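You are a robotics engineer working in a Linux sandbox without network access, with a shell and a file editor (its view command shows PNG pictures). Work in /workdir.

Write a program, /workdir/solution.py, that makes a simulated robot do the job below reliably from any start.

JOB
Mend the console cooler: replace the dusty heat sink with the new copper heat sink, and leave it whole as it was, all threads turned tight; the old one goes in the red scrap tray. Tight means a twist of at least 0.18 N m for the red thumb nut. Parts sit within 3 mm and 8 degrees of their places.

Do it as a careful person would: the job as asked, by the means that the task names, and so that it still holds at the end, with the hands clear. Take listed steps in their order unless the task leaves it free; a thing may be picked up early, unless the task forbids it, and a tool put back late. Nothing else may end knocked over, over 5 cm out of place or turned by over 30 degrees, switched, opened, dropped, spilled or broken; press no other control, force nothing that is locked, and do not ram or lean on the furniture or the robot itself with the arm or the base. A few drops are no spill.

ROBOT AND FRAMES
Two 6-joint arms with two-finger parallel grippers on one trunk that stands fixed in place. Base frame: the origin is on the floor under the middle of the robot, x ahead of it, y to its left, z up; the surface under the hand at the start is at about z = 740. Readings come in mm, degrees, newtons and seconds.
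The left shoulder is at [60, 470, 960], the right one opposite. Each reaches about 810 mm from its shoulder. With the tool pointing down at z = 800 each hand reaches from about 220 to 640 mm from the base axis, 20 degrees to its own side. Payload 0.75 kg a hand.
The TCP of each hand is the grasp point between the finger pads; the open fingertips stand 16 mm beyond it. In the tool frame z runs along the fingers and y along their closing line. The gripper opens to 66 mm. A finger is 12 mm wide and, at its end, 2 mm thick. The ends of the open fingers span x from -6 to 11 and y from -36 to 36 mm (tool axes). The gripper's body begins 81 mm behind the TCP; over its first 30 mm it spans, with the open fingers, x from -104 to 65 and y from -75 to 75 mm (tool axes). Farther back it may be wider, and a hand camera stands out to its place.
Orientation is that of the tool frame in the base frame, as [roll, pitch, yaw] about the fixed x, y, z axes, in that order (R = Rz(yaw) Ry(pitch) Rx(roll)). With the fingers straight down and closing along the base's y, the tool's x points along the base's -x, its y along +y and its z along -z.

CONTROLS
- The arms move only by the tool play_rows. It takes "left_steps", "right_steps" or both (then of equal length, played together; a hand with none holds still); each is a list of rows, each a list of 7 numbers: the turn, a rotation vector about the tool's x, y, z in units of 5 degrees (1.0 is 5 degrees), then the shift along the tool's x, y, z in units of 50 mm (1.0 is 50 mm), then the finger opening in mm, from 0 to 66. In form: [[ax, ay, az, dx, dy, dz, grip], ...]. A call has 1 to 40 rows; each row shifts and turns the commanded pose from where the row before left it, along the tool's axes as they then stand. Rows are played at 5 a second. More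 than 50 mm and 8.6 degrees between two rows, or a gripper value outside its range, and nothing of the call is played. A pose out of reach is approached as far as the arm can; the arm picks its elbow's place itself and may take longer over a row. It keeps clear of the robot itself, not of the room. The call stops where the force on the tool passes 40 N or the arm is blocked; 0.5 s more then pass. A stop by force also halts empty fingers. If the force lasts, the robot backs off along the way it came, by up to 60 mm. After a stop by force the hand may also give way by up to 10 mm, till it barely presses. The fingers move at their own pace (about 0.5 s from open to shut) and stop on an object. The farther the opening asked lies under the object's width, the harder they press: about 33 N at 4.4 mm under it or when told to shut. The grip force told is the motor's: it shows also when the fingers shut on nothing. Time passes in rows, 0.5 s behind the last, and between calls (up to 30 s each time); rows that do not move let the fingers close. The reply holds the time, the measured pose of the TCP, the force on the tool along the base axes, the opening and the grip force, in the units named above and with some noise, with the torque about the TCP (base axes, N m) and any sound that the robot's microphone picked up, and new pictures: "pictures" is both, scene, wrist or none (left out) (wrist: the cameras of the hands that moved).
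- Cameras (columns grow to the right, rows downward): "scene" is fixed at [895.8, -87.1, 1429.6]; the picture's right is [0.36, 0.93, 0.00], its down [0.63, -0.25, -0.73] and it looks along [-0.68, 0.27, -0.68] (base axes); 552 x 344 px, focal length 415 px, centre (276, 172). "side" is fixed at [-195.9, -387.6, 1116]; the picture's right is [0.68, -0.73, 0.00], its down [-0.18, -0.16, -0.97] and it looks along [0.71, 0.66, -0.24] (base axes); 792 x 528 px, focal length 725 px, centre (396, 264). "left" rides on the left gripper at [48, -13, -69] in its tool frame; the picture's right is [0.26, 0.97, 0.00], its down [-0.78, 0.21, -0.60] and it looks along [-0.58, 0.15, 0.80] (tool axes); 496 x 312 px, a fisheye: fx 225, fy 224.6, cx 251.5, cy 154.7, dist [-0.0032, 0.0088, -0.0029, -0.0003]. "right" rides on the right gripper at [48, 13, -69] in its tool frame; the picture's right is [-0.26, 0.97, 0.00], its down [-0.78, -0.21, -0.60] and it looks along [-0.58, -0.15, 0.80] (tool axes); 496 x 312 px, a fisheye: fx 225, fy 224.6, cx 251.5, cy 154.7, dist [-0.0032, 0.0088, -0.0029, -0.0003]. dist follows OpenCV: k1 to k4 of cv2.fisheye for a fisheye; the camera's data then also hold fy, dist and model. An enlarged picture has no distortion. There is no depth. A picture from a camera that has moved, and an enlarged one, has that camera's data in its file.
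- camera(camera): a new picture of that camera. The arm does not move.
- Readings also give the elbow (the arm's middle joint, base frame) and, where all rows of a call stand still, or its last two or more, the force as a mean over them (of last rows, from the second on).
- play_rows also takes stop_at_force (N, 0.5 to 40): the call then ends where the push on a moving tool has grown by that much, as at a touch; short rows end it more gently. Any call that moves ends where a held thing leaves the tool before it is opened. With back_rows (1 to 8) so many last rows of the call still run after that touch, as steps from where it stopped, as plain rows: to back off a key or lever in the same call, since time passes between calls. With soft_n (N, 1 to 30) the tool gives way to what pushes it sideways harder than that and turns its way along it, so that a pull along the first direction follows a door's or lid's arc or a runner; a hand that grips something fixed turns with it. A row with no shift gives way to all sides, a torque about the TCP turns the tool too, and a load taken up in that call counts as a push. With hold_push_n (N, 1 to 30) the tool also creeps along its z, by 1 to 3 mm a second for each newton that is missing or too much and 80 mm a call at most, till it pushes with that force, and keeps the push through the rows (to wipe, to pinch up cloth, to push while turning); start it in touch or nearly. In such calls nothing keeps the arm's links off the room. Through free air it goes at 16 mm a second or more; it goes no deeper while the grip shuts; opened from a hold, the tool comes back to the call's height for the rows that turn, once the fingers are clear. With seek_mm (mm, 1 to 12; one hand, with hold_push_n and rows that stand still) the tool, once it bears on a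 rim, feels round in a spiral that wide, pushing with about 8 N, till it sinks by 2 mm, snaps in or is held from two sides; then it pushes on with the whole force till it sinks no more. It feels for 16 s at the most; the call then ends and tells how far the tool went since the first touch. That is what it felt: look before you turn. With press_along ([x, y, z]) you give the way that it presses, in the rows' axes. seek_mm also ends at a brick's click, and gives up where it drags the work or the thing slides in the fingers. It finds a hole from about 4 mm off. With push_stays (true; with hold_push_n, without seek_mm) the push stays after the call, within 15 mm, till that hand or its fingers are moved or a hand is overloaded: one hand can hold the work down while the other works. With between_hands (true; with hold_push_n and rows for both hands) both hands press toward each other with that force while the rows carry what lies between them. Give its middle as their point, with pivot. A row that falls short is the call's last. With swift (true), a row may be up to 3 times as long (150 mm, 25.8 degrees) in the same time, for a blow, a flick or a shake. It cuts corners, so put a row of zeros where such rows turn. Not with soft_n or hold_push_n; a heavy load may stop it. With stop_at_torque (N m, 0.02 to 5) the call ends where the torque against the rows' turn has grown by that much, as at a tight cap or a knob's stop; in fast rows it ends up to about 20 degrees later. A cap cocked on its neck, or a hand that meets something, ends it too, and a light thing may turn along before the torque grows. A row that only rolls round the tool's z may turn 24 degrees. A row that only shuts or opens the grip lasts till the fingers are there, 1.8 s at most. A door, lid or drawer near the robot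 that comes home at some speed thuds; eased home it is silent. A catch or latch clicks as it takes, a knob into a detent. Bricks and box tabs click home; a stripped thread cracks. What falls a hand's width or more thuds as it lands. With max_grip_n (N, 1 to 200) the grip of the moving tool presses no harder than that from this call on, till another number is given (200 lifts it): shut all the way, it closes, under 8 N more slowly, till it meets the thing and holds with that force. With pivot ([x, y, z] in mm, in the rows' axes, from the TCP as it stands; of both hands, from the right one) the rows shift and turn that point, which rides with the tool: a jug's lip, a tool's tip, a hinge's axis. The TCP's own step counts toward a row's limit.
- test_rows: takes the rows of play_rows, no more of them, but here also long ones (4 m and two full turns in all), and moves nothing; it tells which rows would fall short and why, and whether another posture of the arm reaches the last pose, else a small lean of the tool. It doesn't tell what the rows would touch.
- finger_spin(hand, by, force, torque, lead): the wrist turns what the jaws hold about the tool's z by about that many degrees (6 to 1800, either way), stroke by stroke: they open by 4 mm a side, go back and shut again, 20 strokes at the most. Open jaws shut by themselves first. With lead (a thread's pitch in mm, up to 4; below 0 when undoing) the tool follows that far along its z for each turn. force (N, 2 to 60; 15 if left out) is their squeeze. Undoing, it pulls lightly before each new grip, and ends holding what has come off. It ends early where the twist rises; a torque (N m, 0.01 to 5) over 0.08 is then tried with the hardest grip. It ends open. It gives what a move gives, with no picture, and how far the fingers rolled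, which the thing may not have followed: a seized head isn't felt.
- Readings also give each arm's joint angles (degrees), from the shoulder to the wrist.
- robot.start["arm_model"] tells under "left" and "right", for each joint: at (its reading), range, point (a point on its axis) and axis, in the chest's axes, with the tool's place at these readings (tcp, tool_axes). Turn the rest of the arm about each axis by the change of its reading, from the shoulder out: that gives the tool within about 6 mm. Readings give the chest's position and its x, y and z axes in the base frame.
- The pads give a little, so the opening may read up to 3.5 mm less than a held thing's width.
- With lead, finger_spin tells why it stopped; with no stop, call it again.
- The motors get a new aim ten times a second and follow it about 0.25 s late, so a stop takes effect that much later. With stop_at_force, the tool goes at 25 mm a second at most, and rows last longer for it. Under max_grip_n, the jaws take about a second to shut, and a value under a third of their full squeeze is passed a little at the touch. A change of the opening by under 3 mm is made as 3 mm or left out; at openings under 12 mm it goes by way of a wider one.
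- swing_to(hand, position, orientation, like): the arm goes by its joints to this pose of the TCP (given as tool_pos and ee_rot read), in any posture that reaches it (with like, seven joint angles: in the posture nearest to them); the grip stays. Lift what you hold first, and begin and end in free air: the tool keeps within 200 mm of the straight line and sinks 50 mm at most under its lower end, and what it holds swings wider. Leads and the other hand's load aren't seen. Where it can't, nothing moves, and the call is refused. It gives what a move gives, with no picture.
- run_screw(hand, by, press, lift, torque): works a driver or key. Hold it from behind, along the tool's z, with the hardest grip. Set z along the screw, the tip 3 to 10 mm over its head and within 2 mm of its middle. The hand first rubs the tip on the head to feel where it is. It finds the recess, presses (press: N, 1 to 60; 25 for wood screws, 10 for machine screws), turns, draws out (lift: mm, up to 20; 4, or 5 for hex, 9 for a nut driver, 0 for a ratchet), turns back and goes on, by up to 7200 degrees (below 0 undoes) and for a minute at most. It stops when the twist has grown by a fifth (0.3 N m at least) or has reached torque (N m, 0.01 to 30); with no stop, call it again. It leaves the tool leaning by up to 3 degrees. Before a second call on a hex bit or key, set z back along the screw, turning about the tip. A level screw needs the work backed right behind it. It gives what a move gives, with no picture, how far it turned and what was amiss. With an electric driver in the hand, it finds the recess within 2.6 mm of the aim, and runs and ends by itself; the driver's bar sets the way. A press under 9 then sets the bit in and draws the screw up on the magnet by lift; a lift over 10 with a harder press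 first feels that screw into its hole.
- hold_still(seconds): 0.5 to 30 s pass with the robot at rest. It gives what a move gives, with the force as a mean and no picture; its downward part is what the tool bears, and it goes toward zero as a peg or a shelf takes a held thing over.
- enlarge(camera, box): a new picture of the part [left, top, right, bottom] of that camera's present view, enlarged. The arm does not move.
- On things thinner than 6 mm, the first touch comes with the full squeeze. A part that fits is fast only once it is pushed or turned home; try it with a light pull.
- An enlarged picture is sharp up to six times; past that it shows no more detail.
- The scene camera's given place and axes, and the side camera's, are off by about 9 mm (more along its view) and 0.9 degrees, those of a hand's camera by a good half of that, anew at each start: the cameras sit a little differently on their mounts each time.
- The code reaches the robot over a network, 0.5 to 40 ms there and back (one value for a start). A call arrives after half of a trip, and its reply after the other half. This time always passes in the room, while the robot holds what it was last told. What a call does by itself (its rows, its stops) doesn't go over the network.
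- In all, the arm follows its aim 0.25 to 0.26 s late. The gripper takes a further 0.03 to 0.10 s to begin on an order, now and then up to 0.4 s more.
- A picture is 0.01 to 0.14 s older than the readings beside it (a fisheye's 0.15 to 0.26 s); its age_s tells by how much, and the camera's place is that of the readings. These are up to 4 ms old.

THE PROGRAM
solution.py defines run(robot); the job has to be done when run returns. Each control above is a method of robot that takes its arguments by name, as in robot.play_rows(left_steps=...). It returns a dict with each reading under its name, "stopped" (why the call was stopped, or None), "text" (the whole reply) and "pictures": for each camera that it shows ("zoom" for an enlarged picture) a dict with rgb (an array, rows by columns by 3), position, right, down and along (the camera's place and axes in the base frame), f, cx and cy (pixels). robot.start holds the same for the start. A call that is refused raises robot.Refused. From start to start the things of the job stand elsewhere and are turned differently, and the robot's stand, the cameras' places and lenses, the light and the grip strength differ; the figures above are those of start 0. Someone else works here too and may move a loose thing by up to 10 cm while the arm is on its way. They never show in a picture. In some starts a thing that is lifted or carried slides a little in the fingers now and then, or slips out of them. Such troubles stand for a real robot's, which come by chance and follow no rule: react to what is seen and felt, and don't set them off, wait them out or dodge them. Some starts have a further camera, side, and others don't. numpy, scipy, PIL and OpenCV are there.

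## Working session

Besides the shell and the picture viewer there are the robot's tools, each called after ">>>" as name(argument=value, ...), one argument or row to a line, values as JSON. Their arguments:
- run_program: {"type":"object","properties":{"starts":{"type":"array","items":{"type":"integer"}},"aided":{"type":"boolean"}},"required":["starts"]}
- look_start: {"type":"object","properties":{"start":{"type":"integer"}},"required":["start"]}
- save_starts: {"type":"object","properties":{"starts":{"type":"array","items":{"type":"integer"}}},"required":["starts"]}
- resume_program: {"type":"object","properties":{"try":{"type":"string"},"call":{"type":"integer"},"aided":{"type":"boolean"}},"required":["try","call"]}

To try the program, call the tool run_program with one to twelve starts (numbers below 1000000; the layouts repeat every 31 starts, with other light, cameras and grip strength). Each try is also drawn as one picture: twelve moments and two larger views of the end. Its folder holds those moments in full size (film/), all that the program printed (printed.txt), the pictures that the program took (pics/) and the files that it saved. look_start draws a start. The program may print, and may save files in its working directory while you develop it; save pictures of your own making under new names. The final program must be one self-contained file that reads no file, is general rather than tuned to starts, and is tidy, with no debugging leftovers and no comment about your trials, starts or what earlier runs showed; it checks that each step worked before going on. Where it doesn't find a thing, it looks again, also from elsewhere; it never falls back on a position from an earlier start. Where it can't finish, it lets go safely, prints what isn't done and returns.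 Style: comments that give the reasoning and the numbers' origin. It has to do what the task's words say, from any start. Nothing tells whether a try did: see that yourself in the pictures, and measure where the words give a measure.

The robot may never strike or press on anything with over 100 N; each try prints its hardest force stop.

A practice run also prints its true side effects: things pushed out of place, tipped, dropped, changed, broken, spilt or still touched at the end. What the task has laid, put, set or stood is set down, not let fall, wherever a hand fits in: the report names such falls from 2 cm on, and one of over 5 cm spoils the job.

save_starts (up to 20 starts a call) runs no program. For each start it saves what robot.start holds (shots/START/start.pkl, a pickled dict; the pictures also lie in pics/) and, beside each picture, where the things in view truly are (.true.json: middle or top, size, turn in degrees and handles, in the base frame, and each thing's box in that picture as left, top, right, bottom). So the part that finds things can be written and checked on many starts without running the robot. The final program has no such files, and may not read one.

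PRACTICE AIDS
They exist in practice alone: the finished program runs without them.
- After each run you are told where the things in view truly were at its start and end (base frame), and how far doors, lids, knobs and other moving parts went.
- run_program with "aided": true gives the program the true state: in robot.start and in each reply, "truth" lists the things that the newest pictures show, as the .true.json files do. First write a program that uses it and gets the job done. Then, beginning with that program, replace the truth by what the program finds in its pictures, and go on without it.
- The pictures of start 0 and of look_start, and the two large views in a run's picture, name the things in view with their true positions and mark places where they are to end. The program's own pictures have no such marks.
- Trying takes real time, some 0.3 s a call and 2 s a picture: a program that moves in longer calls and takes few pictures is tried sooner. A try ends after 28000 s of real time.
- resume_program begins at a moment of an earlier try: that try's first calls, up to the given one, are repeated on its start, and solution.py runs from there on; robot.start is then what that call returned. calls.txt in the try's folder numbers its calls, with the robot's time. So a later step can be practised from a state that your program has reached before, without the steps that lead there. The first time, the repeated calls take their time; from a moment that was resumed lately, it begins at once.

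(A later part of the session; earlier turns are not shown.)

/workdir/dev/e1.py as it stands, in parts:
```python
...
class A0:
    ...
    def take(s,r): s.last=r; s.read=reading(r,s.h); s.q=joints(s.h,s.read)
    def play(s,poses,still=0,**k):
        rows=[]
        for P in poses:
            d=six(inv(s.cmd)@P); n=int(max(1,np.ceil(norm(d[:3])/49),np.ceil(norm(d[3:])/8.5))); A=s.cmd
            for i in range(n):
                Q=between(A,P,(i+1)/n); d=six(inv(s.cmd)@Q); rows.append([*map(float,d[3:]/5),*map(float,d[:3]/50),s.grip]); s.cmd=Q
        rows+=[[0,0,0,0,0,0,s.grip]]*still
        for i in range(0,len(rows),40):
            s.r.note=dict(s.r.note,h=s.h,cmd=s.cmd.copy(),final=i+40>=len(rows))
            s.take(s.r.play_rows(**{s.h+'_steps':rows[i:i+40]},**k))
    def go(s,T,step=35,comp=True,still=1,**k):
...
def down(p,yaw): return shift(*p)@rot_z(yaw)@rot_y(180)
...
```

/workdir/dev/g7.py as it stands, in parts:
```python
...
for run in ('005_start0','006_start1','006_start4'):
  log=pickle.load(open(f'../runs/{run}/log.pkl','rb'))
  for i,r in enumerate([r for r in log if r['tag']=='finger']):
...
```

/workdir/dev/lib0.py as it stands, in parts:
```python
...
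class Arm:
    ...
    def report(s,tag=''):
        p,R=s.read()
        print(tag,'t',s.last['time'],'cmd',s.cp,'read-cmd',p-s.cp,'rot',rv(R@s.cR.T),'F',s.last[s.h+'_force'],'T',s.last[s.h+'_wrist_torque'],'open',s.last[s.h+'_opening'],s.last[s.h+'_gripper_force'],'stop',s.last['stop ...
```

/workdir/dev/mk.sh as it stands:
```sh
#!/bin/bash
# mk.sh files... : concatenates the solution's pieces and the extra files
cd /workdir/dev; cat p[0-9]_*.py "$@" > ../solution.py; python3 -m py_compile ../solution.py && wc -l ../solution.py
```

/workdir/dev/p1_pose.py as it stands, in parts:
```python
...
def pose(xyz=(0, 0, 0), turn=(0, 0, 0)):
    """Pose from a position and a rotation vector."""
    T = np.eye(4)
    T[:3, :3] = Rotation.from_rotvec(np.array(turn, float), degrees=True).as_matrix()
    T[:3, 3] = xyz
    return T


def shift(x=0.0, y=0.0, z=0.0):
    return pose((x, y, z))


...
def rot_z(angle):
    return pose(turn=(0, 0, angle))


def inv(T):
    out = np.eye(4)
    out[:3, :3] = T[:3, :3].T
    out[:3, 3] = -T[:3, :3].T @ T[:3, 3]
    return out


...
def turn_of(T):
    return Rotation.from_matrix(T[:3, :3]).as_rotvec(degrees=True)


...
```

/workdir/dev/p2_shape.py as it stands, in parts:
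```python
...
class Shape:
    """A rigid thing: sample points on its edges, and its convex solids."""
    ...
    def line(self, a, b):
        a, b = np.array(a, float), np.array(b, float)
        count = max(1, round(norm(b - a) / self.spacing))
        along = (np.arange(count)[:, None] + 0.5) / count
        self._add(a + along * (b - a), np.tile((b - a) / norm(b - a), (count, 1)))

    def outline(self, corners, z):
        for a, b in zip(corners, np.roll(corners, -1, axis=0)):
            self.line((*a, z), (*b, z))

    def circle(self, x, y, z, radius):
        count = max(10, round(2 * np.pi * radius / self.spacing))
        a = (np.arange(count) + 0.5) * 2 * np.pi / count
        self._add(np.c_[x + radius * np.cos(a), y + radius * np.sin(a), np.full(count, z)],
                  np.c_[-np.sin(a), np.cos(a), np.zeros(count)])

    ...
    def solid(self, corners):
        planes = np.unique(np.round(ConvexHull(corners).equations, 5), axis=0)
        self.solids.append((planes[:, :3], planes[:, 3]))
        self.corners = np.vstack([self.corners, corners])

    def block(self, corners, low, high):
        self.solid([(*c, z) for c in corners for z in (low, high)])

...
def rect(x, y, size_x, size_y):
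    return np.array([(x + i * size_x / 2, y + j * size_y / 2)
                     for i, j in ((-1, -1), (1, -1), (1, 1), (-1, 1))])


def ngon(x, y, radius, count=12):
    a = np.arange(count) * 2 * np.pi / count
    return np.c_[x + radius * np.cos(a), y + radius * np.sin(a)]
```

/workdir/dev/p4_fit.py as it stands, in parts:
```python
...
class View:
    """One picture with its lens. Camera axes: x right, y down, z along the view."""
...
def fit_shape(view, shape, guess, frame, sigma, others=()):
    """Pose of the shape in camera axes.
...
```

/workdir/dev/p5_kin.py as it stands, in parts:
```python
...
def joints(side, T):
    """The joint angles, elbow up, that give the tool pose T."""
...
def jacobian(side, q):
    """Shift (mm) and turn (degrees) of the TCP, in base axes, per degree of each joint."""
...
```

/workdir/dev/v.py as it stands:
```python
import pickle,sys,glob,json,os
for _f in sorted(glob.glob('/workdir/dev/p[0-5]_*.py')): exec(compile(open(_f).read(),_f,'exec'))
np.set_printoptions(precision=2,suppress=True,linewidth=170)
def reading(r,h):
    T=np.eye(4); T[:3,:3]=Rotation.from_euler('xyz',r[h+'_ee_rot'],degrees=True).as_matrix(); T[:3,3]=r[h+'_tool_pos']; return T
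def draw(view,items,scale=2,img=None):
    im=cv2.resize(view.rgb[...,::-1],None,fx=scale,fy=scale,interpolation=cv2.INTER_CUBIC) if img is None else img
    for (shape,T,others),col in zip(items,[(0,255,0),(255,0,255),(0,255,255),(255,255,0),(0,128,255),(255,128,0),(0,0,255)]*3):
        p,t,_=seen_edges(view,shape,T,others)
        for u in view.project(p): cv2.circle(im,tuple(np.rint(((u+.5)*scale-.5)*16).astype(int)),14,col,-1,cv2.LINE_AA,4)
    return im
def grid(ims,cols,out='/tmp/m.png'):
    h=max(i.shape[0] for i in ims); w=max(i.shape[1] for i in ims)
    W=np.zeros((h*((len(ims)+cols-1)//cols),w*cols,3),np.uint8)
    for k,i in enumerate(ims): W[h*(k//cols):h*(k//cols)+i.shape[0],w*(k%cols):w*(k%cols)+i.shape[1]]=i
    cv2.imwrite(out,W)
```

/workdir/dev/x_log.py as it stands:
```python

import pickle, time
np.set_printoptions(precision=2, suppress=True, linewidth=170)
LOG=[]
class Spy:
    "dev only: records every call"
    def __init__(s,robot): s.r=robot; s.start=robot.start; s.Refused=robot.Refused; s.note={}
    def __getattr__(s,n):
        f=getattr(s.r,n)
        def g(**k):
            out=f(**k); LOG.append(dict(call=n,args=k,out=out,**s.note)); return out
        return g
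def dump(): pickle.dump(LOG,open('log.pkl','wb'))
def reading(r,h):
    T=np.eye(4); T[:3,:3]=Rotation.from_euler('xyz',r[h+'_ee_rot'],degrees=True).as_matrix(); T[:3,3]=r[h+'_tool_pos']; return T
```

>>> run_program(
  starts=[0,1],
  aided=true,
)

```text
start 0: the program ran to its end; ended at 201 s after 143 calls; force stops 0; side effects: none; picture: runs/007_start0/film.png
truly, at the start (base frame, mm): open games console middle [369.0, 101.0, 801.0], turned -86.0 degrees; copper heat sink middle [449.0, -75.0, 768.0], turned -17.0 degrees; blue air collar middle [374.0, 102.0, 813.0], turned -86.0 degrees; processor fan middle [374.0, 102.0, 822.0], turned -86.0 degrees; clamp bar middle [374.0, 102.0, 834.0], turned -86.0 degrees; red thumb nut middle [371.0, 149.0, 846.0], turned -86.0 degrees; red thumb nut middle [377.0, 54.0, 846.0], turned -86.0 degrees; dusty heat sink middle [374.0, 102.0, 787.0], turned -86.0 degrees; scrap tray top [416.0, 305.0, 756.0], turned -91.0 degrees; beige job board middle [356.0, 62.0, 746.0], turned -91.0 degrees; console cooler leaflet middle [635.0, 13.0, 873.0], turned -102.0 degrees; red scrap tray middle [416.0, 305.0, 766.0], turned -91.0 degrees
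truly, at the end (base frame, mm): open games console middle [369.0, 101.0, 801.0], turned -86.0 degrees; copper heat sink middle [449.0, -75.0, 768.0], turned -17.0 degrees; blue air collar middle [374.0, 102.0, 813.0], turned -86.0 degrees; processor fan middle [374.0, 102.0, 822.0], turned -86.0 degrees; clamp bar middle [374.0, 102.0, 834.0], turned -86.0 degrees; red thumb nut middle [371.0, 149.0, 846.0], turned -86.0 degrees; red thumb nut middle [377.0, 54.0, 846.0], turned -86.0 degrees; dusty heat sink middle [374.0, 102.0, 787.0], turned -86.0 degrees; scrap tray top [416.0, 305.0, 756.0], turned -91.0 degrees; beige job board middle [356.0, 62.0, 746.0], turned -91.0 degrees; red scrap tray middle [416.0, 305.0, 766.0], turned -91.0 degrees; console cooler leaflet middle [635.0, 13.0, 873.0], turned -102.0 degrees
   0.27 -0.07  0.61] dq [-0.31 -0.38 -0.05 -0.15 -0.08 -0.37] mv [-0.21 -0.57 -0.05 -0.48 -0.66 -0.06]
small 0 [ 0.13  2.28 -0.9 ] e [ 0.39  1.2  -0.26  0.18 -0.27  0.3 ] dq [-0.19 -0.34  0.87  0.33  0.23 -0.39] mv [-0.05 -0.49  1.3   0.46  0.11 -0.39]
small 1 [-1.87  1.78 -1.  ] e [ 0.36 -0.48  0.6   0.24 -0.1   0.33] dq [-0.14  0.15 -0.44 -0.13  0.12  0.  ] mv [-0.03 -0.02  0.06 -0.49  0.18  0.03]
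small 0 [-0.5   0.84 -2.4 ] e [ 0.25  0.06 -0.03  0.1   0.2   0.49] dq [-1.29  1.85 -2.86  0.36  0.63 -1.21] mv [-1.3   2.21 -2.99  0.41  0.99 -1.02]
small 1 [-0.2  -0.26 -2.  ] e [ 0.23  1.68 -0.86  0.55  0.61 -0.  ] dq [ 0.   -0.36  0.13 -0.05 -0.35 -0.19] mv [-0.02 -0.03 -0.03 -0.1  -0.24 -0.49]
small 0 [ 3.68  1.   -1.64] e [ 0.22  1.85 -1.22 -0.12  0.64  0.33] dq [ 1.34 -1.7   2.1   0.05 -0.68  1.63] mv [ 1.82 -1.2   1.58 -0.12 -0.54  2.25]
small 1 [ 1.48  0.6  -1.74] e [ 0.5   1.64 -0.84 -0.12  0.47  0.7 ] dq [-0.47 -0.5   0.52  0.17 -0.14 -0.63] mv [-0.23 -0.21  0.38 -0.   -0.17 -0.23]
small 0 [-0.65 -0.4  -3.59] e [ 0.31  0.12  0.11  0.3  -0.26  0.04] dq [-0.    0.16 -0.76  0.17  0.47 -0.15] mv [-0.19  0.58 -0.75  0.42  0.37 -0.42]
small 1 [-0.05  0.5  -2.69] e [-0.22  1.78 -0.08  0.6   0.11 -0.26] dq [ 0.19 -0.42 -0.01 -0.25  0.11  0.26] mv [ 0.22  0.01 -0.19 -0.25  0.36  0.3 ]
small 0 [-0.64 -0.84 -1.18] e [ 0.14  1.65 -0.96  0.55  0.09  0.31] dq [-0.43 -3.04  1.87  0.    0.67 -0.43] mv [-0.54 -2.74  1.61 -0.04  0.91 -0.43]
small 1 [ 1.86  2.06 -1.38] e [ 0.12  1.5  -0.67 -0.06  0.52  0.31] dq [ 0.11 -0.3   0.26  0.04 -0.24 -0.01] mv [ 0.48 -0.16  0.3  -0.06 -0.22 -0.  ]
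small 0 [ 2.11  1.99 -0.54] e [ 0.54 -0.28  0.17  0.2   0.42  0.24] dq [-0.29  2.34 -1.31  0.11 -1.23  0.08] mv [-0.01  2.36 -1.24  0.25 -1.3   0.62]
small 1 [0.61 0.19 0.76] e [ 0.34  1.3   0.04  0.54 -0.12  0.11] dq [-0.29 -0.02 -0.07 -0.15  0.08 -0.54] mv [-0.19 -0.07 -0.14 -0.21  0.11 -0.73]
small 0 [ 0.14  2.   -1.01] e [ 0.41 -0.27  0.26  0.07  0.03  0.45] dq [-0.31  0.1  -0.13  0.06  0.11 -0.03] mv [-0.15  0.13  0.02  0.08  0.29  0.12]
small 1 [ 2.64 -0.4   1.49] e [ 0.44  1.12  0.19  0.12 -0.14  0.37] dq [-0.16 -0.03 -0.16 -0.02 -0.18 -0.15] mv [ 0.03 -0.26 -0.06  0.03 -0.82 -0.08]
small 0 [ 2.13  1.39 -0.5 ] e [ 0.16  1.34 -0.57  0.32  0.21  0.11] dq [ 0.79 -1.82  3.44 -0.05 -0.84  0.91] mv [ 1.21 -1.83  3.57 -0.33 -1.13  1.31]
small 1 [-0.07  1.49  0.3 ] e [ 0.31  1.2   0.26  0.18 -0.02  0.12] dq [-0.41  0.01 -0.13  0.28  0.29 -0.41] mv [-0.35 -0.12  0.04  0.41  0.42 -0.59]

start 1: the program ran to its end; ended at 206 s after 143 calls; force stops 0; side effects: none; picture: runs/007_start1/film.png
truly, at the start (base frame, mm): open games console middle [392.0, -117.0, 801.0], turned -140.0 degrees; copper heat sink middle [290.0, -320.0, 768.0], turned -74.0 degrees; blue air collar middle [396.0, -121.0, 813.0], turned -140.0 degrees; processor fan middle [396.0, -121.0, 822.0], turned -140.0 degrees; clamp bar middle [396.0, -121.0, 834.0], turned -140.0 degrees; red thumb nut middle [432.0, -90.0, 846.0], turned -140.0 degrees; red thumb nut middle [359.0, -152.0, 846.0], turned -140.0 degrees; dusty heat sink middle [396.0, -121.0, 787.0], turned -140.0 degrees; scrap tray top [571.0, -6.0, 756.0], turned -138.0 degrees; beige job board middle [354.0, -130.0, 746.0], turned -138.0 degrees; red scrap tray middle [571.0, -6.0, 766.0], turned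 -138.0 degrees; console cooler leaflet middle [527.0, -369.0, 873.0], turned -130.0 degrees
truly, at the end (base frame, mm): open games console middle [392.0, -117.0, 801.0], turned -140.0 degrees; copper heat sink middle [290.0, -320.0, 768.0], turned -74.0 degrees; blue air collar middle [396.0, -121.0, 813.0], turned -140.0 degrees; processor fan middle [396.0, -121.0, 822.0], turned -140.0 degrees; clamp bar middle [396.0, -121.0, 834.0], turned -140.0 degrees; red thumb nut middle [432.0, -90.0, 846.0], turned -140.0 degrees; red thumb nut middle [359.0, -152.0, 846.0], turned -140.0 degrees; dusty heat sink middle [396.0, -121.0, 787.0], turned -140.0 degrees; scrap tray top [571.0, -6.0, 756.0], turned -138.0 degrees; beige job board middle [354.0, -130.0, 746.0], turned -138.0 degrees; red scrap tray middle [571.0, -6.0, 766.0], turned -138.0 degrees; console cooler leaflet middle [527.0, -369.0, 873.0], turned -130.0 degrees
0.28  0.06 -0.28  0.23] dq [ 0.14 -0.18 -0.25  0.08  0.22 -0.18] mv [-0.03 -0.12 -0.07  0.09  0.09 -0.26]
small 0 [ 3.06 -0.39 -2.19] e [-0.03  0.07 -0.08  0.04  0.12  0.22] dq [-0.14  0.12 -0.09 -0.01 -0.12 -0.24] mv [-0.43  0.48 -0.28 -0.03 -0.5  -0.32]
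small 1 [-0.94 -0.89 -1.59] e [-0.23  1.54 -0.71  0.    0.17  0.14] dq [ 0.28 -0.37  0.18  0.02  0.38  0.08] mv [ 0.31 -0.17  0.17 -0.03  0.71  0.52]
small 0 [-1.02 -0.16 -3.87] e [-0.16  0.06  0.26 -0.   -0.26  0.21] dq [ 0.5   0.26 -0.92  0.05  0.15  0.09] mv [ 0.6   0.62 -0.76 -0.01  0.04  0.6 ]
small 1 [ 0.38 -2.06 -1.87] e [ 0.08  1.44  0.32 -0.02 -0.15  0.45] dq [-0.09 -0.36 -0.16  0.05  0.11 -0.51] mv [-0.27 -0.27  0.07 -0.01  0.11 -0.36]
small 0 [ 0.56 -0.02 -1.14] e [-0.3   1.49 -0.72  0.05  0.37  0.45] dq [ 0.06 -0.7   0.81  0.07 -0.41 -0.26] mv [ 0.01 -0.56  0.79  0.07 -0.54 -0.11]
small 1 [-2.24 -0.92 -1.64] e [-0.14  1.16 -0.07  0.07 -0.41  0.4 ] dq [ 0.05 -0.14  0.02 -0.    0.13 -0.15] mv [ 0.16 -0.33  0.66  0.02 -0.13 -0.05]
small 0 [-0.11 -1.52 -1.92] e [-0.29  1.33 -0.28  0.4   0.22 -0.27] dq [ 0.04 -0.03  0.19 -0.02 -0.36  0.05] mv [ 0.01 -0.05  0.6  -0.22 -0.63  0.08]
small 1 [-0.31 -1.32 -1.52] e [-0.25  1.29  0.48 -0.15 -0.36  0.36] dq [ 0.04  0.02 -0.42  0.2   0.28 -0.03] mv [ 0.03 -0.03 -0.04  0.    0.06  0.03]
small 0 [-0.32 -1.06 -2.69] e [ 0.22  1.46  0.45 -0.03 -0.4   0.4 ] dq [-0.33 -0.29 -2.07  0.2   2.24 -0.39] mv [-0.35 -0.18 -1.72  0.12  1.99 -0.29]
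small 1 [-0.42 -0.76 -2.29] e [-0.24  1.46  0.36 -0.03 -0.32  0.43] dq [ 0.03 -0.11 -0.35  0.08  0.25 -0.1 ] mv [ 0.03  0.   -0.09  0.    0.08  0.03]
small 0 [-0.69  0.33 -1.33] e [-0.12 -0.25 -0.51 -0.05  0.27  0.36] dq [ 0.08  0.12  0.71  0.08 -1.04 -0.05] mv [ 0.2   0.17  0.9  -0.02 -1.26  0.01]
small 1 [-0.19 -0.57  1.27] e [ 0.22  1.1   0.27  0.04 -0.17  0.38] dq [-0.13 -0.05 -0.19  0.1   0.23 -0.06] mv [-0.15 -0.3  -0.02  0.09  0.21  0.02]
small 0 [-3.23  1.2  -2.5 ] e [ 0.14 -0.11  0.28 -0.   -0.13  0.51] dq [ 1.39  0.95 -0.86  0.01  0.02  1.28] mv [ 1.78  1.13 -0.68 -0.03  0.06  2.09]
small 1 [-0.53  0.8  -0.3 ] e [0.37 1.35 0.17 0.04 0.34 0.82] dq [-0.39 -0.19 -0.18  0.04 -0.04 -0.81] mv [-0.28 -0.19 -0.12  0.03 -0.2  -0.29]
small 0 [-0.76  0.41  2.12] e [ 0.36  1.04  0.26  0.01 -0.14  0.72] dq [-0.44 -0.25  0.01  0.01  0.34 -0.85] mv [-0.33 -0.56  0.11 -0.01  0.35 -0.43]
small 1 [-0.46 -0.19  1.72] e [ 0.27 -0.49  0.09  0.05  0.07  0.52] dq [-0.11  0.31 -0.1   0.03 -0.01 -0.42] mv [-0.08  0.11 -0.11  0.03  0.2  -0.19]
```

```bash
ls /workdir/runs
```

```text
003_start0
004_start0
005_start0
005_start1
006_start1
006_start4
007_start0
007_start1
```

```bash
cd /workdir/dev; sed -n 1,25p ../runs/007_start0/printed.txt | cut -c1-900; cat > g8.py <<'E'
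from v import *
import matplotlib; matplotlib.use('Agg'); import matplotlib.pyplot as plt
fig,ax=plt.subplots(4,6,figsize=(18,11))
for k,run in enumerate(('007_start0','007_start1')):
    log=pickle.load(open(f'../runs/{run}/log.pkl','rb')); E=[];TAU=[];DQ=[]
    for l in log[2:]:
        if l['call']!='play_rows' or not l['final'] or 'dq' not in l: continue
        h=l['h']; r=l['out']; q=joints(h,reading(r,h)); e=q-joints(h,l['cmd'])
        J=jacobian(h,q); tau=J[:3].T@r[h+'_force']*180/np.pi/1000+J[3:].T@r[h+'_wrist_torque']
        E.append(e);TAU.append(tau);DQ.append(l['dq'])
    E,TAU,DQ=map(np.array,(E,TAU,DQ))
    for j in range(6):
        ax[2*k,j].scatter(E[:,j],TAU[:,j],c=np.arange(len(E)),s=12); ax[2*k,j].grid()
        ax[2*k+1,j].scatter(np.arange(len(E)),E[:,j],c=np.sign(DQ[:,j]),s=12,cmap='coolwarm'); ax[2*k+1,j].grid()
plt.tight_layout(); plt.savefig('/tmp/m.png',dpi=80)
E
python3 g8.py
```

```text
time: 8.6
left_tool_pos: [297.7, 229.0, 849.6]
left_ee_rot: [179.9, -0.3, -86.3]
left_force: [0.7, -1.5, 3.5]
left_wrist_torque: [0.19, 0.12, -0.07]
left_opening: 66.0
left_gripper_force: 0.1
left_joint angles: [45.2, 10.0, 0.0, 120.8, 0.4, 49.0, 138.6]
left_elbow: [138.2, 392.1, 1245.0]
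right_tool_pos: [294.8, -401.9, 1003.4]
right_ee_rot: [178.7, 0.7, 179.9]
right_force: [5.9, 1.9, 0.3]
right_wrist_torque: [-0.02, -0.2, -0.03]
right_opening: 66.0
right_gripper_force: 0.0
right_joint angles: [15.3, -21.2, 0.0, 122.4, 1.1, 77.9, 15.1]
right_elbow: [8.9, -484.0, 1261.0]
left joints allow a turn about the tool's z of: [310.0, -30.0]
chest position: [0.0, 0.1, 960.1]
chest axes: [[1.0, 0.0, 0.0], [0.0, 1.0, 0.0], [0.0, 0.0, 1.0]]
big [-0.35  0.52  1.26 -0.2  -0.4   0.14] e [-0.2  -0.36  0.45  0.01 -0.24 -0.12] dq [ 1.  1. -1.  1. -1.  1.]
big [ 0.66 -2.69 -1.93  0.18 -0.89 -0.12] e [ 0.01  0.52  0.17  0.12 -0.37  0.33] dq [-1. -1.  1. -1. -1. -1.]
big [ 2.19  2.24  4.14 -0.5   0.   -0.01] e [-0.   -0.32  0.92  0.57 -0.46  0.04] dq [-1.  1. -1. -1.  1. -1.]
big [ 1.14  0.43 -1.12  0.31 -0.37 -0.09] e [-0.25  0.78 -0.09  0.5  -0.02 -0.34] dq [ 1. -1.  1. -1. -1.  1.]
big [ 1.1   1.59 -0.64  0.2  -0.4   0.4 ] e [-0.04  0.74 -0.12  0.01 -0.56  0.32] dq [ 1. -1.  1.  1.  1.  1.]Traceback (most recent call last):
  File "/workdir/dev/g8.py", line 2, in <module>
    import matplotlib; matplotlib.use('Agg'); import matplotlib.pyplot as plt
    ^^^^^^^^^^^^^^^^^
ModuleNotFoundError: No module named 'matplotlib'
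```

```bash
cd /workdir/dev; cat > plot.py <<'E'
import numpy as np, cv2
def panel(series,w=270,h=210,title='',line=False):
    "series: list of (x,y) or (x,y,colour index array)"
    im=np.full((h,w,3),255,np.uint8); X=np.concatenate([s[0] for s in series]); Y=np.concatenate([s[1] for s in series])
    x0,x1,y0,y1=X.min(),X.max(),Y.min(),Y.max(); x1+=1e-9;y1+=1e-9
    P=lambda x,y:(int(40+(x-x0)/(x1-x0)*(w-50)),int(h-20-(y-y0)/(y1-y0)*(h-38)))
    cols=[(200,60,0),(0,0,220),(0,150,0),(180,0,180),(0,150,200),(90,90,90)]
    cv2.rectangle(im,P(x0,y1),P(x1,y0),(180,180,180))
    if x0<0<x1: cv2.line(im,P(0,y0),P(0,y1),(200,200,200))
    if y0<0<y1: cv2.line(im,P(x0,0),P(x1,0),(200,200,200))
    for k,s in enumerate(series):
        for i,(x,y) in enumerate(zip(s[0],s[1])):
            c=cols[int(s[2][i])%6 if len(s)>2 else k%6]; cv2.circle(im,P(x,y),2,c,-1)
            if line and i: cv2.line(im,P(s[0][i-1],s[1][i-1]),P(x,y),c)
    t=lambda s,p:cv2.putText(im,s,p,0,.36,(0,0,0),1,cv2.LINE_AA)
    t('%.4g'%round(y1,2),(0,22));t('%.4g'%round(y0,2),(0,h-20));t('%.4g'%round(x0,2),(35,h-5));t('%.4g'%round(x1,2),(w-40,h-5));t(title,(60,12))
    return im
E
cat > g8.py <<'E'
from v import *
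from plot import panel
ims=[]
for k,run in enumerate(('007_start0','007_start1')):
    log=pickle.load(open(f'../runs/{run}/log.pkl','rb')); E=[];TAU=[];DQ=[]
    for l in log[2:]:
        if l['call']!='play_rows' or not l['final'] or 'dq' not in l: continue
        h=l['h']; r=l['out']; q=joints(h,reading(r,h)); e=q-joints(h,l['cmd'])
        J=jacobian(h,q); tau=J[:3].T@r[h+'_force']*180/np.pi/1000+J[3:].T@r[h+'_wrist_torque']
        E.append(e);TAU.append(tau);DQ.append(l['dq'])
    E,TAU,DQ=map(np.array,(E,TAU,DQ))
    ims+=[panel([(E[:,j],TAU[:,j],np.arange(len(E))>26)],title='tau vs e %d'%j) for j in range(6)]
    ims+=[panel([(np.arange(len(E)),E[:,j],DQ[:,j]>0)],title='e vs n %d'%j) for j in range(6)]
grid(ims,6)
E
python3 g8.py
```

```text
(no output)
```

View /tmp/m.png

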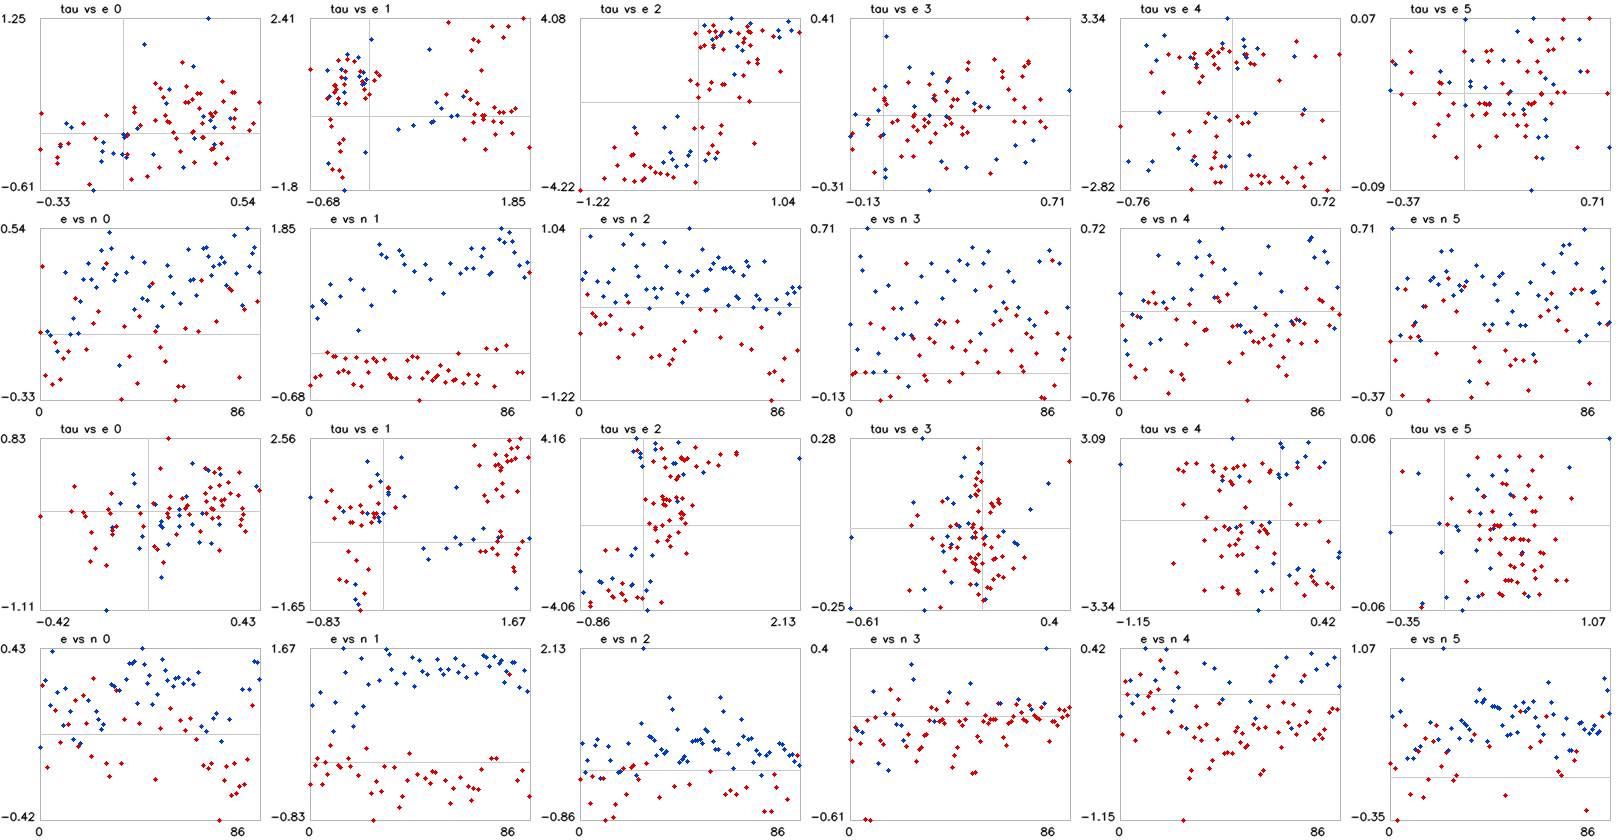

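```bash
cd /workdir/dev; sed '/^def run/,$d' e1.py > e_a0.py; cat > e2.py <<'E'
def run(robot):
    robot=Spy(robot)
    h='left'; O=A0(robot,'right'); A=A0(robot,h)
    O.go(down([300,-400,1000],0))
    W=down([374,102,900],0); A.go(W)
    def tag(t): robot.note=dict(tag=t,h=h,cmd=A.cmd.copy())
    tag('hold')
    for i in range(8): A.take(robot.hold_still(seconds=.5))
    tag('zero')
    for i in range(8): A.play([],1)
    for name,d,n in (('tiny',(0,0,-.05),10),('z-1',(0,0,-1),25),('z+1',(0,0,1),25),('r+1',(.65,-.76,0),20),('r-1',(-.65,.76,0),20),('t+.5',(.38,.32,0),20),('t-.5',(-.38,-.32,0),20)):
        tag(name)
        for i in range(n): A.play([shift(*d)@A.cmd])
    tag('roll')
    for i in range(12): A.play([A.cmd@rot_z(3 if i%2 else -3)])
    tag('slow')
    for i in range(10):
        d=np.array([.65,-.76,0])*(1 if i%2 else -1)
        A.play([shift(*d*k)@A.cmd for k in range(1,16)])
    dump()
E
./mk.sh x_log.py e_a0.py e2.py
cat > g9.py <<'E'
from v import *
from plot import panel
log=pickle.load(open(sys.argv[1]+'/log.pkl','rb')); E=[];K=[];tags=[];P=[];F=[]
for l in log:
    if 'tag' not in l: continue
    h=l['h']; r=l['out']; q=joints(h,reading(r,h)); e=q-joints(h,l['cmd'])
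    if l['tag'] not in tags: tags.append(l['tag'])
    E.append(e);K.append(tags.index(l['tag'])); P.append(reading(r,h)[:3,3]-l['cmd'][:3,3]); F.append(r[h+'_force'])
E=np.array(E);P=np.array(P);F=np.array(F); n=np.arange(len(E)); print(tags)
grid([panel([(n,E[:,j],K)],800,170,title='e %d'%j,line=True) for j in range(6)]+[panel([(n,X[:,j],K)],800,170,title=t+'%d'%j,line=True) for j in range(3) for t,X in (('pos',P),('F',F))],2)
E
```

```text
481 ../solution.py
```

>>> run_program(
  starts=[0],
  aided=true,
)

```text
start 0: the program ran to its end; ended at 167 s after 180 calls; force stops 0; side effects: none; picture: runs/008_start0/film.png
truly, at the start (base frame, mm): open games console middle [369.0, 101.0, 801.0], turned -86.0 degrees; copper heat sink middle [449.0, -75.0, 768.0], turned -17.0 degrees; blue air collar middle [374.0, 102.0, 813.0], turned -86.0 degrees; processor fan middle [374.0, 102.0, 822.0], turned -86.0 degrees; clamp bar middle [374.0, 102.0, 834.0], turned -86.0 degrees; red thumb nut middle [371.0, 149.0, 846.0], turned -86.0 degrees; red thumb nut middle [377.0, 54.0, 846.0], turned -86.0 degrees; dusty heat sink middle [374.0, 102.0, 787.0], turned -86.0 degrees; scrap tray top [416.0, 305.0, 756.0], turned -91.0 degrees; beige job board middle [356.0, 62.0, 746.0], turned -91.0 degrees; console cooler leaflet middle [635.0, 13.0, 873.0], turned -102.0 degrees; red scrap tray middle [416.0, 305.0, 766.0], turned -91.0 degrees
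truly, at the end (base frame, mm): open games console middle [369.0, 101.0, 801.0], turned -86.0 degrees; copper heat sink middle [449.0, -75.0, 768.0], turned -17.0 degrees; blue air collar middle [374.0, 102.0, 813.0], turned -86.0 degrees; processor fan middle [374.0, 102.0, 822.0], turned -86.0 degrees; clamp bar middle [374.0, 102.0, 834.0], turned -86.0 degrees; red thumb nut middle [371.0, 149.0, 846.0], turned -86.0 degrees; red thumb nut middle [377.0, 54.0, 846.0], turned -86.0 degrees; dusty heat sink middle [374.0, 102.0, 787.0], turned -86.0 degrees; scrap tray top [416.0, 305.0, 756.0], turned -91.0 degrees; beige job board middle [356.0, 62.0, 746.0], turned -91.0 degrees; red scrap tray middle [416.0, 305.0, 766.0], turned -91.0 degrees; console cooler leaflet middle [635.0, 13.0, 873.0], turned -102.0 degrees
```

```bash
cd /workdir/dev; python3 g9.py ../runs/008_start0
```

```text
['hold', 'zero', 'tiny', 'z-1', 'z+1', 'r+1', 'r-1', 't+.5', 't-.5', 'roll', 'slow']
```

View /tmp/m.png

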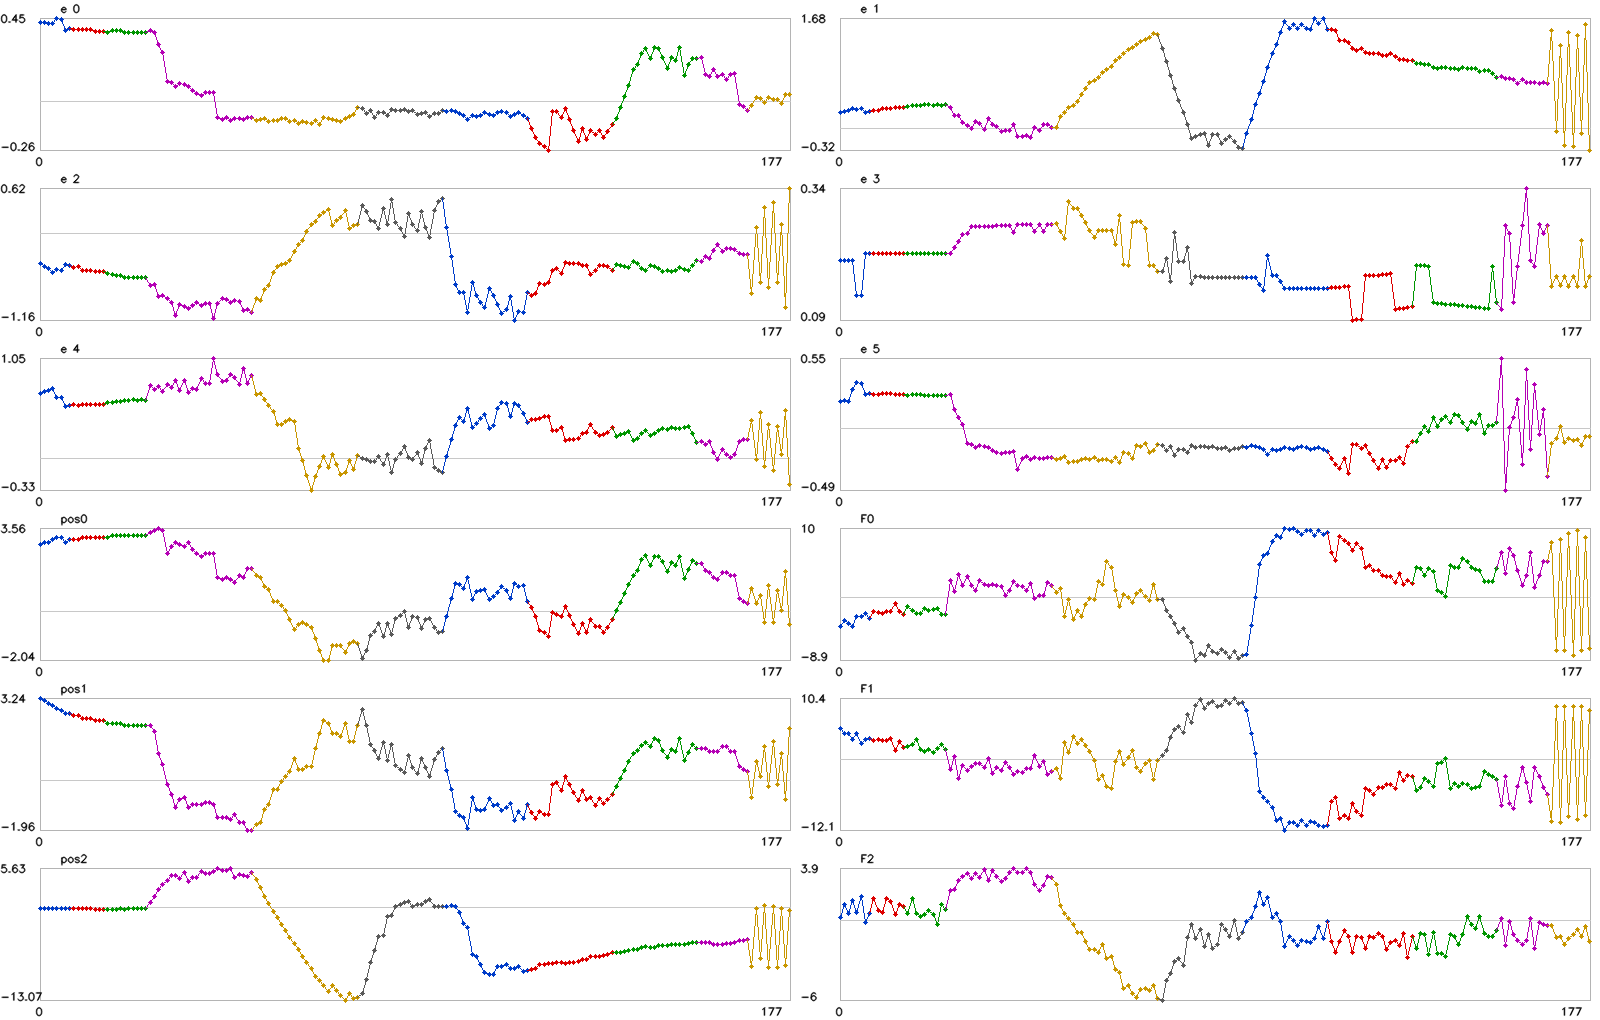

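```bash
cd /workdir/dev; cp p3_models.py old_p3.py; cat > p3_models.py <<'E'


# ---------------------------------------------------------------------------
# The things of the job
#
# Sizes were measured in the hand cameras' pictures. Each thing's origin lies under its
# middle, at the level of its foot. The console's lies under the cooler, with x along the
# line of the two studs and y towards the four ports.
# ---------------------------------------------------------------------------

PCB = 15.0                  # height of the circuit board
STUD_X, STUD_TOP = 47.5, 98.0


def console_shape():
    s = Shape(3.0)
    s.outline(rect(0, -5, 200, 150), PCB)
    s.outline(rect(0, -5, 216, 166.2), 21.4)
    s.outline(rect(0, -5, 207.6, 157.8), 21.4)
    for wall in (rect(0, -86, 216, 4), rect(0, 76, 216, 4),
                 rect(106, -5, 4, 166), rect(-106, -5, 4, 166)):
        s.block(wall, 0, 21.2)
    for x in (-30, -10, 10, 30):                    # memory chips
        s.outline(rect(x, -57, 14.3, 10.3), 15.8)
    for x in (-74.85, -47.9, 47.9, 74.85):          # ports
        s.outline(rect(x, 61, 17.6, 16.2), 24.5)
        s.block(rect(x, 61, 17.6, 16.2), PCB, 24.5)
    for x, ys in ((-85.9, (25, -30, -45)), (85.9, (30, 15, -45))):      # capacitors
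        for y in ys:
            s.circle(x, y, 24.5, 3.65)
            s.block(ngon(x, y, 3.65), PCB, 24.5)
    return s


def stack_shape():
    s=Shape(3.0)
    s.block(rect(0,0,60,60),15,25); s.block(rect(0,0,54,54),25,63); s.block(rect(0,0,50,50),63,78); s.block(rect(0,0,115,20),51,63); s.block(rect(0,0,118,16),78,87)
    for x in (-47.5,47.5): s.block(ngon(x,0,14),87,102); s.block(ngon(x,0,3),15,87)
    return s


def fingers_shape(opening):
    """The two fingers in the tool's frame, with the outline that the hand's camera sees."""
    s = Shape(1.0)
    for side in (1, -1):
        def at(x, outward, z):
            return x, side * (opening / 2 + outward), z

        s.line(at(-2.1, 0, 16), at(-19.8, 4.9, -34))
        s.line(at(-2.1, 0, 16), at(7.8, 0, 16))
        s.line(at(7.8, 2.0, 16), at(13.8, 15.0, -14))
        s.solid([at(-2.1, 0, 16), at(7.8, 0, 16), at(7.8, 2.0, 16), at(-2.1, 2.0, 16),
                 at(-19.8, 4.9, -34), at(17.8, 4.9, -34), at(17.8, 23.7, -34), at(-10, 23.7, -34)])
    return s
E
cat > g10.py <<'E'
from v import *
con=console_shape(); st=stack_shape(); OUT={}; ims=[]
for run in sys.argv[1:]:
    log=pickle.load(open(f'../runs/{run}/log.pkl','rb'))
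    fing=[l for l in log if l.get('tag')=='finger']; h=fing[0]['h']
    M=pose((48,-13 if h=='left' else 13,-69)); l=fing[0]; M[:3,:3]=(inv(reading(l['read'],h))@View(l['out']['pictures']['zoom']).told)[:3,:3]
    Ms=[]
    for l in fing:
        v=View(l['out']['pictures']['zoom']); s=fingers_shape(min(66,l['read'][h+'_opening'])); T=inv(M)
        for sg in ([7,7,7,.4,.4,.4],[2,2,2,.2,.2,.2]):
            f=fit_shape(v,s,T,T@shift(*M[:3,3]),sg); T=f.T
        print(run,l['read'][h+'_opening'],inv(T)[:3,3],turn_of(inv(T)@inv(M)),'%.2f'%f.share,f.spread); Ms.append(inv(T))
        ims.append(draw(v,[(s,T,[])],1))
    M=Ms[0] ; D=[]
    for l in log:
        if l.get('tag')!='pose': continue
        v=View(l['out']['pictures']['zoom']); tool=reading(l['read'],h); C=l['C']
        T=inv(tool@M)@C; fr=inv(tool@M)@shift(*tool[:3,3])
        for sg in ([8,8,8,2.5,2.5,2.5],[3,3,3,1,1,1]):
            oth=[(st,T,1.0),(fingers_shape(66),inv(M),2)]
            f=fit_shape(v,con,T,fr,sg,oth); T=f.T
        true=C@inv(T)@inv(M)
        print('%.2f'%f.share,f.count,'tool',tool[:3,3],'err',true[:3,3]-tool[:3,3],turn_of(true@inv(tool)),'sd',f.spread[[0,2,3]])
        D.append(dict(T=T,tool=tool,C=C,M=M,h=h,share=f.share,spread=f.spread,e=joints(h,tool)-joints(h,l['cmd']),F=l['read'][h+'_force']))
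    OUT[run]=D
pickle.dump(OUT,open('/tmp/poses.pkl','wb')); grid(ims,3)
E
python3 g10.py 007_start0 007_start1
```

```text
007_start0 66.0 [ 44.94  -3.88 -56.49] [-0.55 -0.19 -0.09] 0.76 [0.21 0.3  0.2  0.14 0.16 0.12]
007_start0 40.0 [ 44.97  -4.43 -56.58] [-0.83 -0.17 -0.27] 0.88 [0.18 0.25 0.23 0.11 0.15 0.13]
007_start0 15.0 [ 44.86  -4.08 -56.91] [-0.7   0.1  -0.03] 0.95 [0.24 0.27 0.43 0.11 0.15 0.18]
0.88 539 tool [357.9 255.  904.7] err [-2.56  0.11 -0.03] [-2.77  1.43  1.05] sd [0.82 0.42 0.14]
0.82 637 tool [306.6 199.8 924.8] err [-0.93  2.47 -0.03] [-1.9   1.23  1.35] sd [0.62 0.65 0.15]
0.81 651 tool [273.6  22.  968.4] err [-2.07  2.29  0.92] [-1.73  3.18 -0.3 ] sd [0.73 1.02 0.23]
0.90 529 tool [233.4 112.9 941.5] err [-3.08 -0.02  1.  ] [-1.53  1.82  0.85] sd [0.91 0.74 0.31]
0.82 593 tool [262.2 212.8 965.7] err [-4.31 -0.73  0.68] [-1.96  2.37  0.46] sd [0.75 1.19 0.19]
0.78 587 tool [270.7 -40.6 979.7] err [-1.95  1.87  1.19] [-1.53  2.89 -0.9 ] sd [0.83 1.64 0.28]
0.84 673 tool [280.4 150.3 978.4] err [-3.65 -0.8   0.25] [-1.71  2.58  0.3 ] sd [0.69 0.67 0.27]
0.80 753 tool [439.7 231.6 960.7] err [-2.12  0.99  0.2 ] [-3.03  1.28  0.32] sd [0.71 0.92 0.19]
0.86 498 tool [250.4 148.7 927.6] err [-5.55 -0.13 -1.81] [-1.49  1.75  0.68] sd [0.52 0.97 0.21]
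0.89 743 tool [448.2 147.5 978. ] err [-1.15  0.84  2.02] [-3.2   1.46 -0.17] sd [0.58 0.49 0.22]
0.88 887 tool [374.7 215.8 970.5] err [-3.72  0.4  -0.45] [-2.98  1.58  0.21] sd [0.97 0.44 0.14]
0.87 544 tool [251.    3.4 919. ] err [-3.18  3.4  -3.95] [-0.42  2.99  0.28] sd [0.38 1.06 0.2 ]
0.82 726 tool [477.2 197.  975.3] err [-1.99  0.98  0.08] [-3.29  1.49 -0.48] sd [0.65 0.92 0.24]
0.89 302 tool [401.1 100.4 897.9] err [-0.13  0.22  4.24] [-3.37  1.41  0.55] sd [0.43 0.18 0.19]
0.87 733 tool [355.1 197.9 922.3] err [-3.18  0.46  0.03] [-2.6   1.6   0.77] sd [0.7  0.34 0.11]
0.87 526 tool [272.6  67.6 913.3] err [-2.76  3.83 -3.14] [-0.48  2.44  0.98] sd [0.5  0.61 0.19]
0.89 805 tool [385.9 168.3 945.3] err [-3.4   0.55  0.13] [-2.8   1.68  0.32] sd [0.79 0.31 0.14]
0.82 777 tool [274.8 269.9 974.6] err [-3.    0.32  0.74] [-2.55  2.32  0.25] sd [0.85 1.17 0.17]
0.86 447 tool [320.8 105.4 889.2] err [-2.57  1.31 -0.08] [-1.86  2.42  0.86] sd [0.5  0.18 0.23]
0.80 541 tool [318.8 191.8 894.1] err [-1.73  1.59  0.26] [-2.04  1.16  1.33] sd [0.57 0.55 0.15]
0.83 601 tool [257.8  10.1 948. ] err [-2.64  2.1   0.54] [-1.5   3.12 -0.09] sd [0.61 1.13 0.23]
0.86 680 tool [447.8 182.3 954.5] err [-2.05  1.46  0.31] [-2.97  1.55  0.18] sd [0.56 0.75 0.22]
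0.81 578 tool [243.7 261.  950.3] err [-5.47 -1.01  0.21] [-2.18  1.95  0.69] sd [0.78 1.41 0.18]
0.89 586 tool [233.6  -2.9 958.7] err [-2.99  4.58 -5.69] [0.09 2.99 0.15] sd [0.53 1.24 0.21]
007_start1 66.1 [ 55.01  11.17 -73.33] [-0.25 -0.09  0.17] 0.81 [0.18 0.26 0.24 0.12 0.15 0.12]
007_start1 39.9 [ 54.65  11.08 -73.42] [-0.31  0.17  0.18] 0.86 [0.2  0.26 0.31 0.12 0.16 0.15]
007_start1 14.8 [ 54.13  10.81 -72.59] [-0.37  0.27  0.1 ] 0.89 [0.34 0.28 0.64 0.12 0.17 0.18]
0.82 752 tool [ 461.1 -152.3  948.9] err [-0.93  0.49 -1.34] [ 0.81  0.55 -0.37] sd [0.81 0.37 0.17]
0.91 620 tool [332.8 -24.2 920.7] err [-1.15 -0.11 -3.07] [ 0.48  0.75 -0.32] sd [0.69 0.44 0.2 ]
0.85 694 tool [ 300.2 -202.4  973.9] err [-2.11  1.55 -1.35] [ 0.98  0.53 -0.47] sd [0.88 0.59 0.25]
0.84 680 tool [ 379.7 -253.   955.7] err [-0.41  1.06  0.1 ] [ 0.71  0.57 -0.64] sd [0.64 1.08 0.25]
0.83 527 tool [ 255.4 -111.8  936.8] err [-1.05  1.72 -1.19] [ 0.58  0.85 -0.55] sd [0.84 1.11 0.2 ]
0.87 770 tool [ 400.5 -203.1  979.4] err [-0.79  1.38 -0.5 ] [ 0.77  0.48 -0.51] sd [0.62 0.6  0.23]
0.93 500 tool [284.7 -12.4 961.6] err [-1.33  0.92 -2.09] [ 0.53  0.69 -0.32] sd [1.02 0.94 0.24]
0.86 883 tool [ 295.2 -267.4  986.3] err [-2.44  2.34 -0.45] [ 0.76  0.48 -0.46] sd [0.82 0.92 0.24]
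0.85 800 tool [ 318.2 -288.3  964.4] err [-1.74  1.98  0.62] [ 0.63  0.32 -0.56] sd [0.71 1.12 0.24]
0.86 705 tool [301.9 -74.7 975.8] err [-0.39 -0.04 -1.94] [ 0.58  1.04 -0.41] sd [0.89 0.7  0.15]
0.81 732 tool [ 479.2 -149.2  952.4] err [-0.81  0.11 -1.33] [ 0.78  0.44 -0.24] sd [0.83 0.49 0.16]
0.91 654 tool [ 463.6 -272.1  978.7] err [ 0.19  0.57 -0.07] [ 1.11  0.37 -0.31] sd [0.94 0.95 0.27]
0.82 690 tool [ 425.6 -228.8  933.3] err [-0.84  0.76 -0.52] [ 0.84  0.55 -0.51] sd [0.5  0.61 0.2 ]
0.85 449 tool [274.9 -76.4 929.9] err [-1.82  1.18 -1.96] [ 0.57  0.61 -0.53] sd [0.76 1.09 0.29]
0.94 539 tool [ 505.1 -210.8  916.6] err [-0.15 -0.03 -1.55] [ 1.02  0.66 -0.31] sd [1.05 0.63 0.19]
0.85 506 tool [ 423.5 -245.8  934. ] err [-0.63  1.27 -0.13] [ 0.67  0.34 -0.54] sd [0.96 0.9  0.25]
0.87 583 tool [ 273.9 -222.7  923.5] err [-1.59  1.54 -1.34] [ 0.82  0.45 -0.66] sd [0.59 0.61 0.2 ]
0.83 662 tool [ 425.2 -121.8  895.7] err [-1.08 -0.07 -1.26] [ 0.81  0.46 -0.27] sd [0.34 0.2  0.11]
0.81 468 tool [377.9 -25.3 917.1] err [-1.11  0.38 -1.27] [ 0.8   0.51 -0.34] sd [0.65 0.68 0.27]
0.83 636 tool [ 292.5 -158.   915.9] err [-1.02  0.22 -1.44] [ 0.61  0.97 -0.73] sd [0.44 0.54 0.15]
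0.86 784 tool [409.8 -56.9 943.7] err [-0.84  0.87 -1.71] [ 0.61  0.4  -0.25] sd [0.56 0.45 0.24]
0.85 611 tool [ 345.8 -122.   890.9] err [-0.45  1.3  -0.44] [ 0.89  0.45 -0.67] sd [0.52 0.4  0.24]
0.90 685 tool [ 440.5 -144.5  910.8] err [-0.87  0.77 -1.09] [ 0.64  0.45 -0.51] sd [0.51 0.37 0.16]
0.90 589 tool [ 503.9 -206.6  977.5] err [-1.03 -0.03 -1.2 ] [ 0.92  0.42 -0.27] sd [1.07 1.02 0.22]
```

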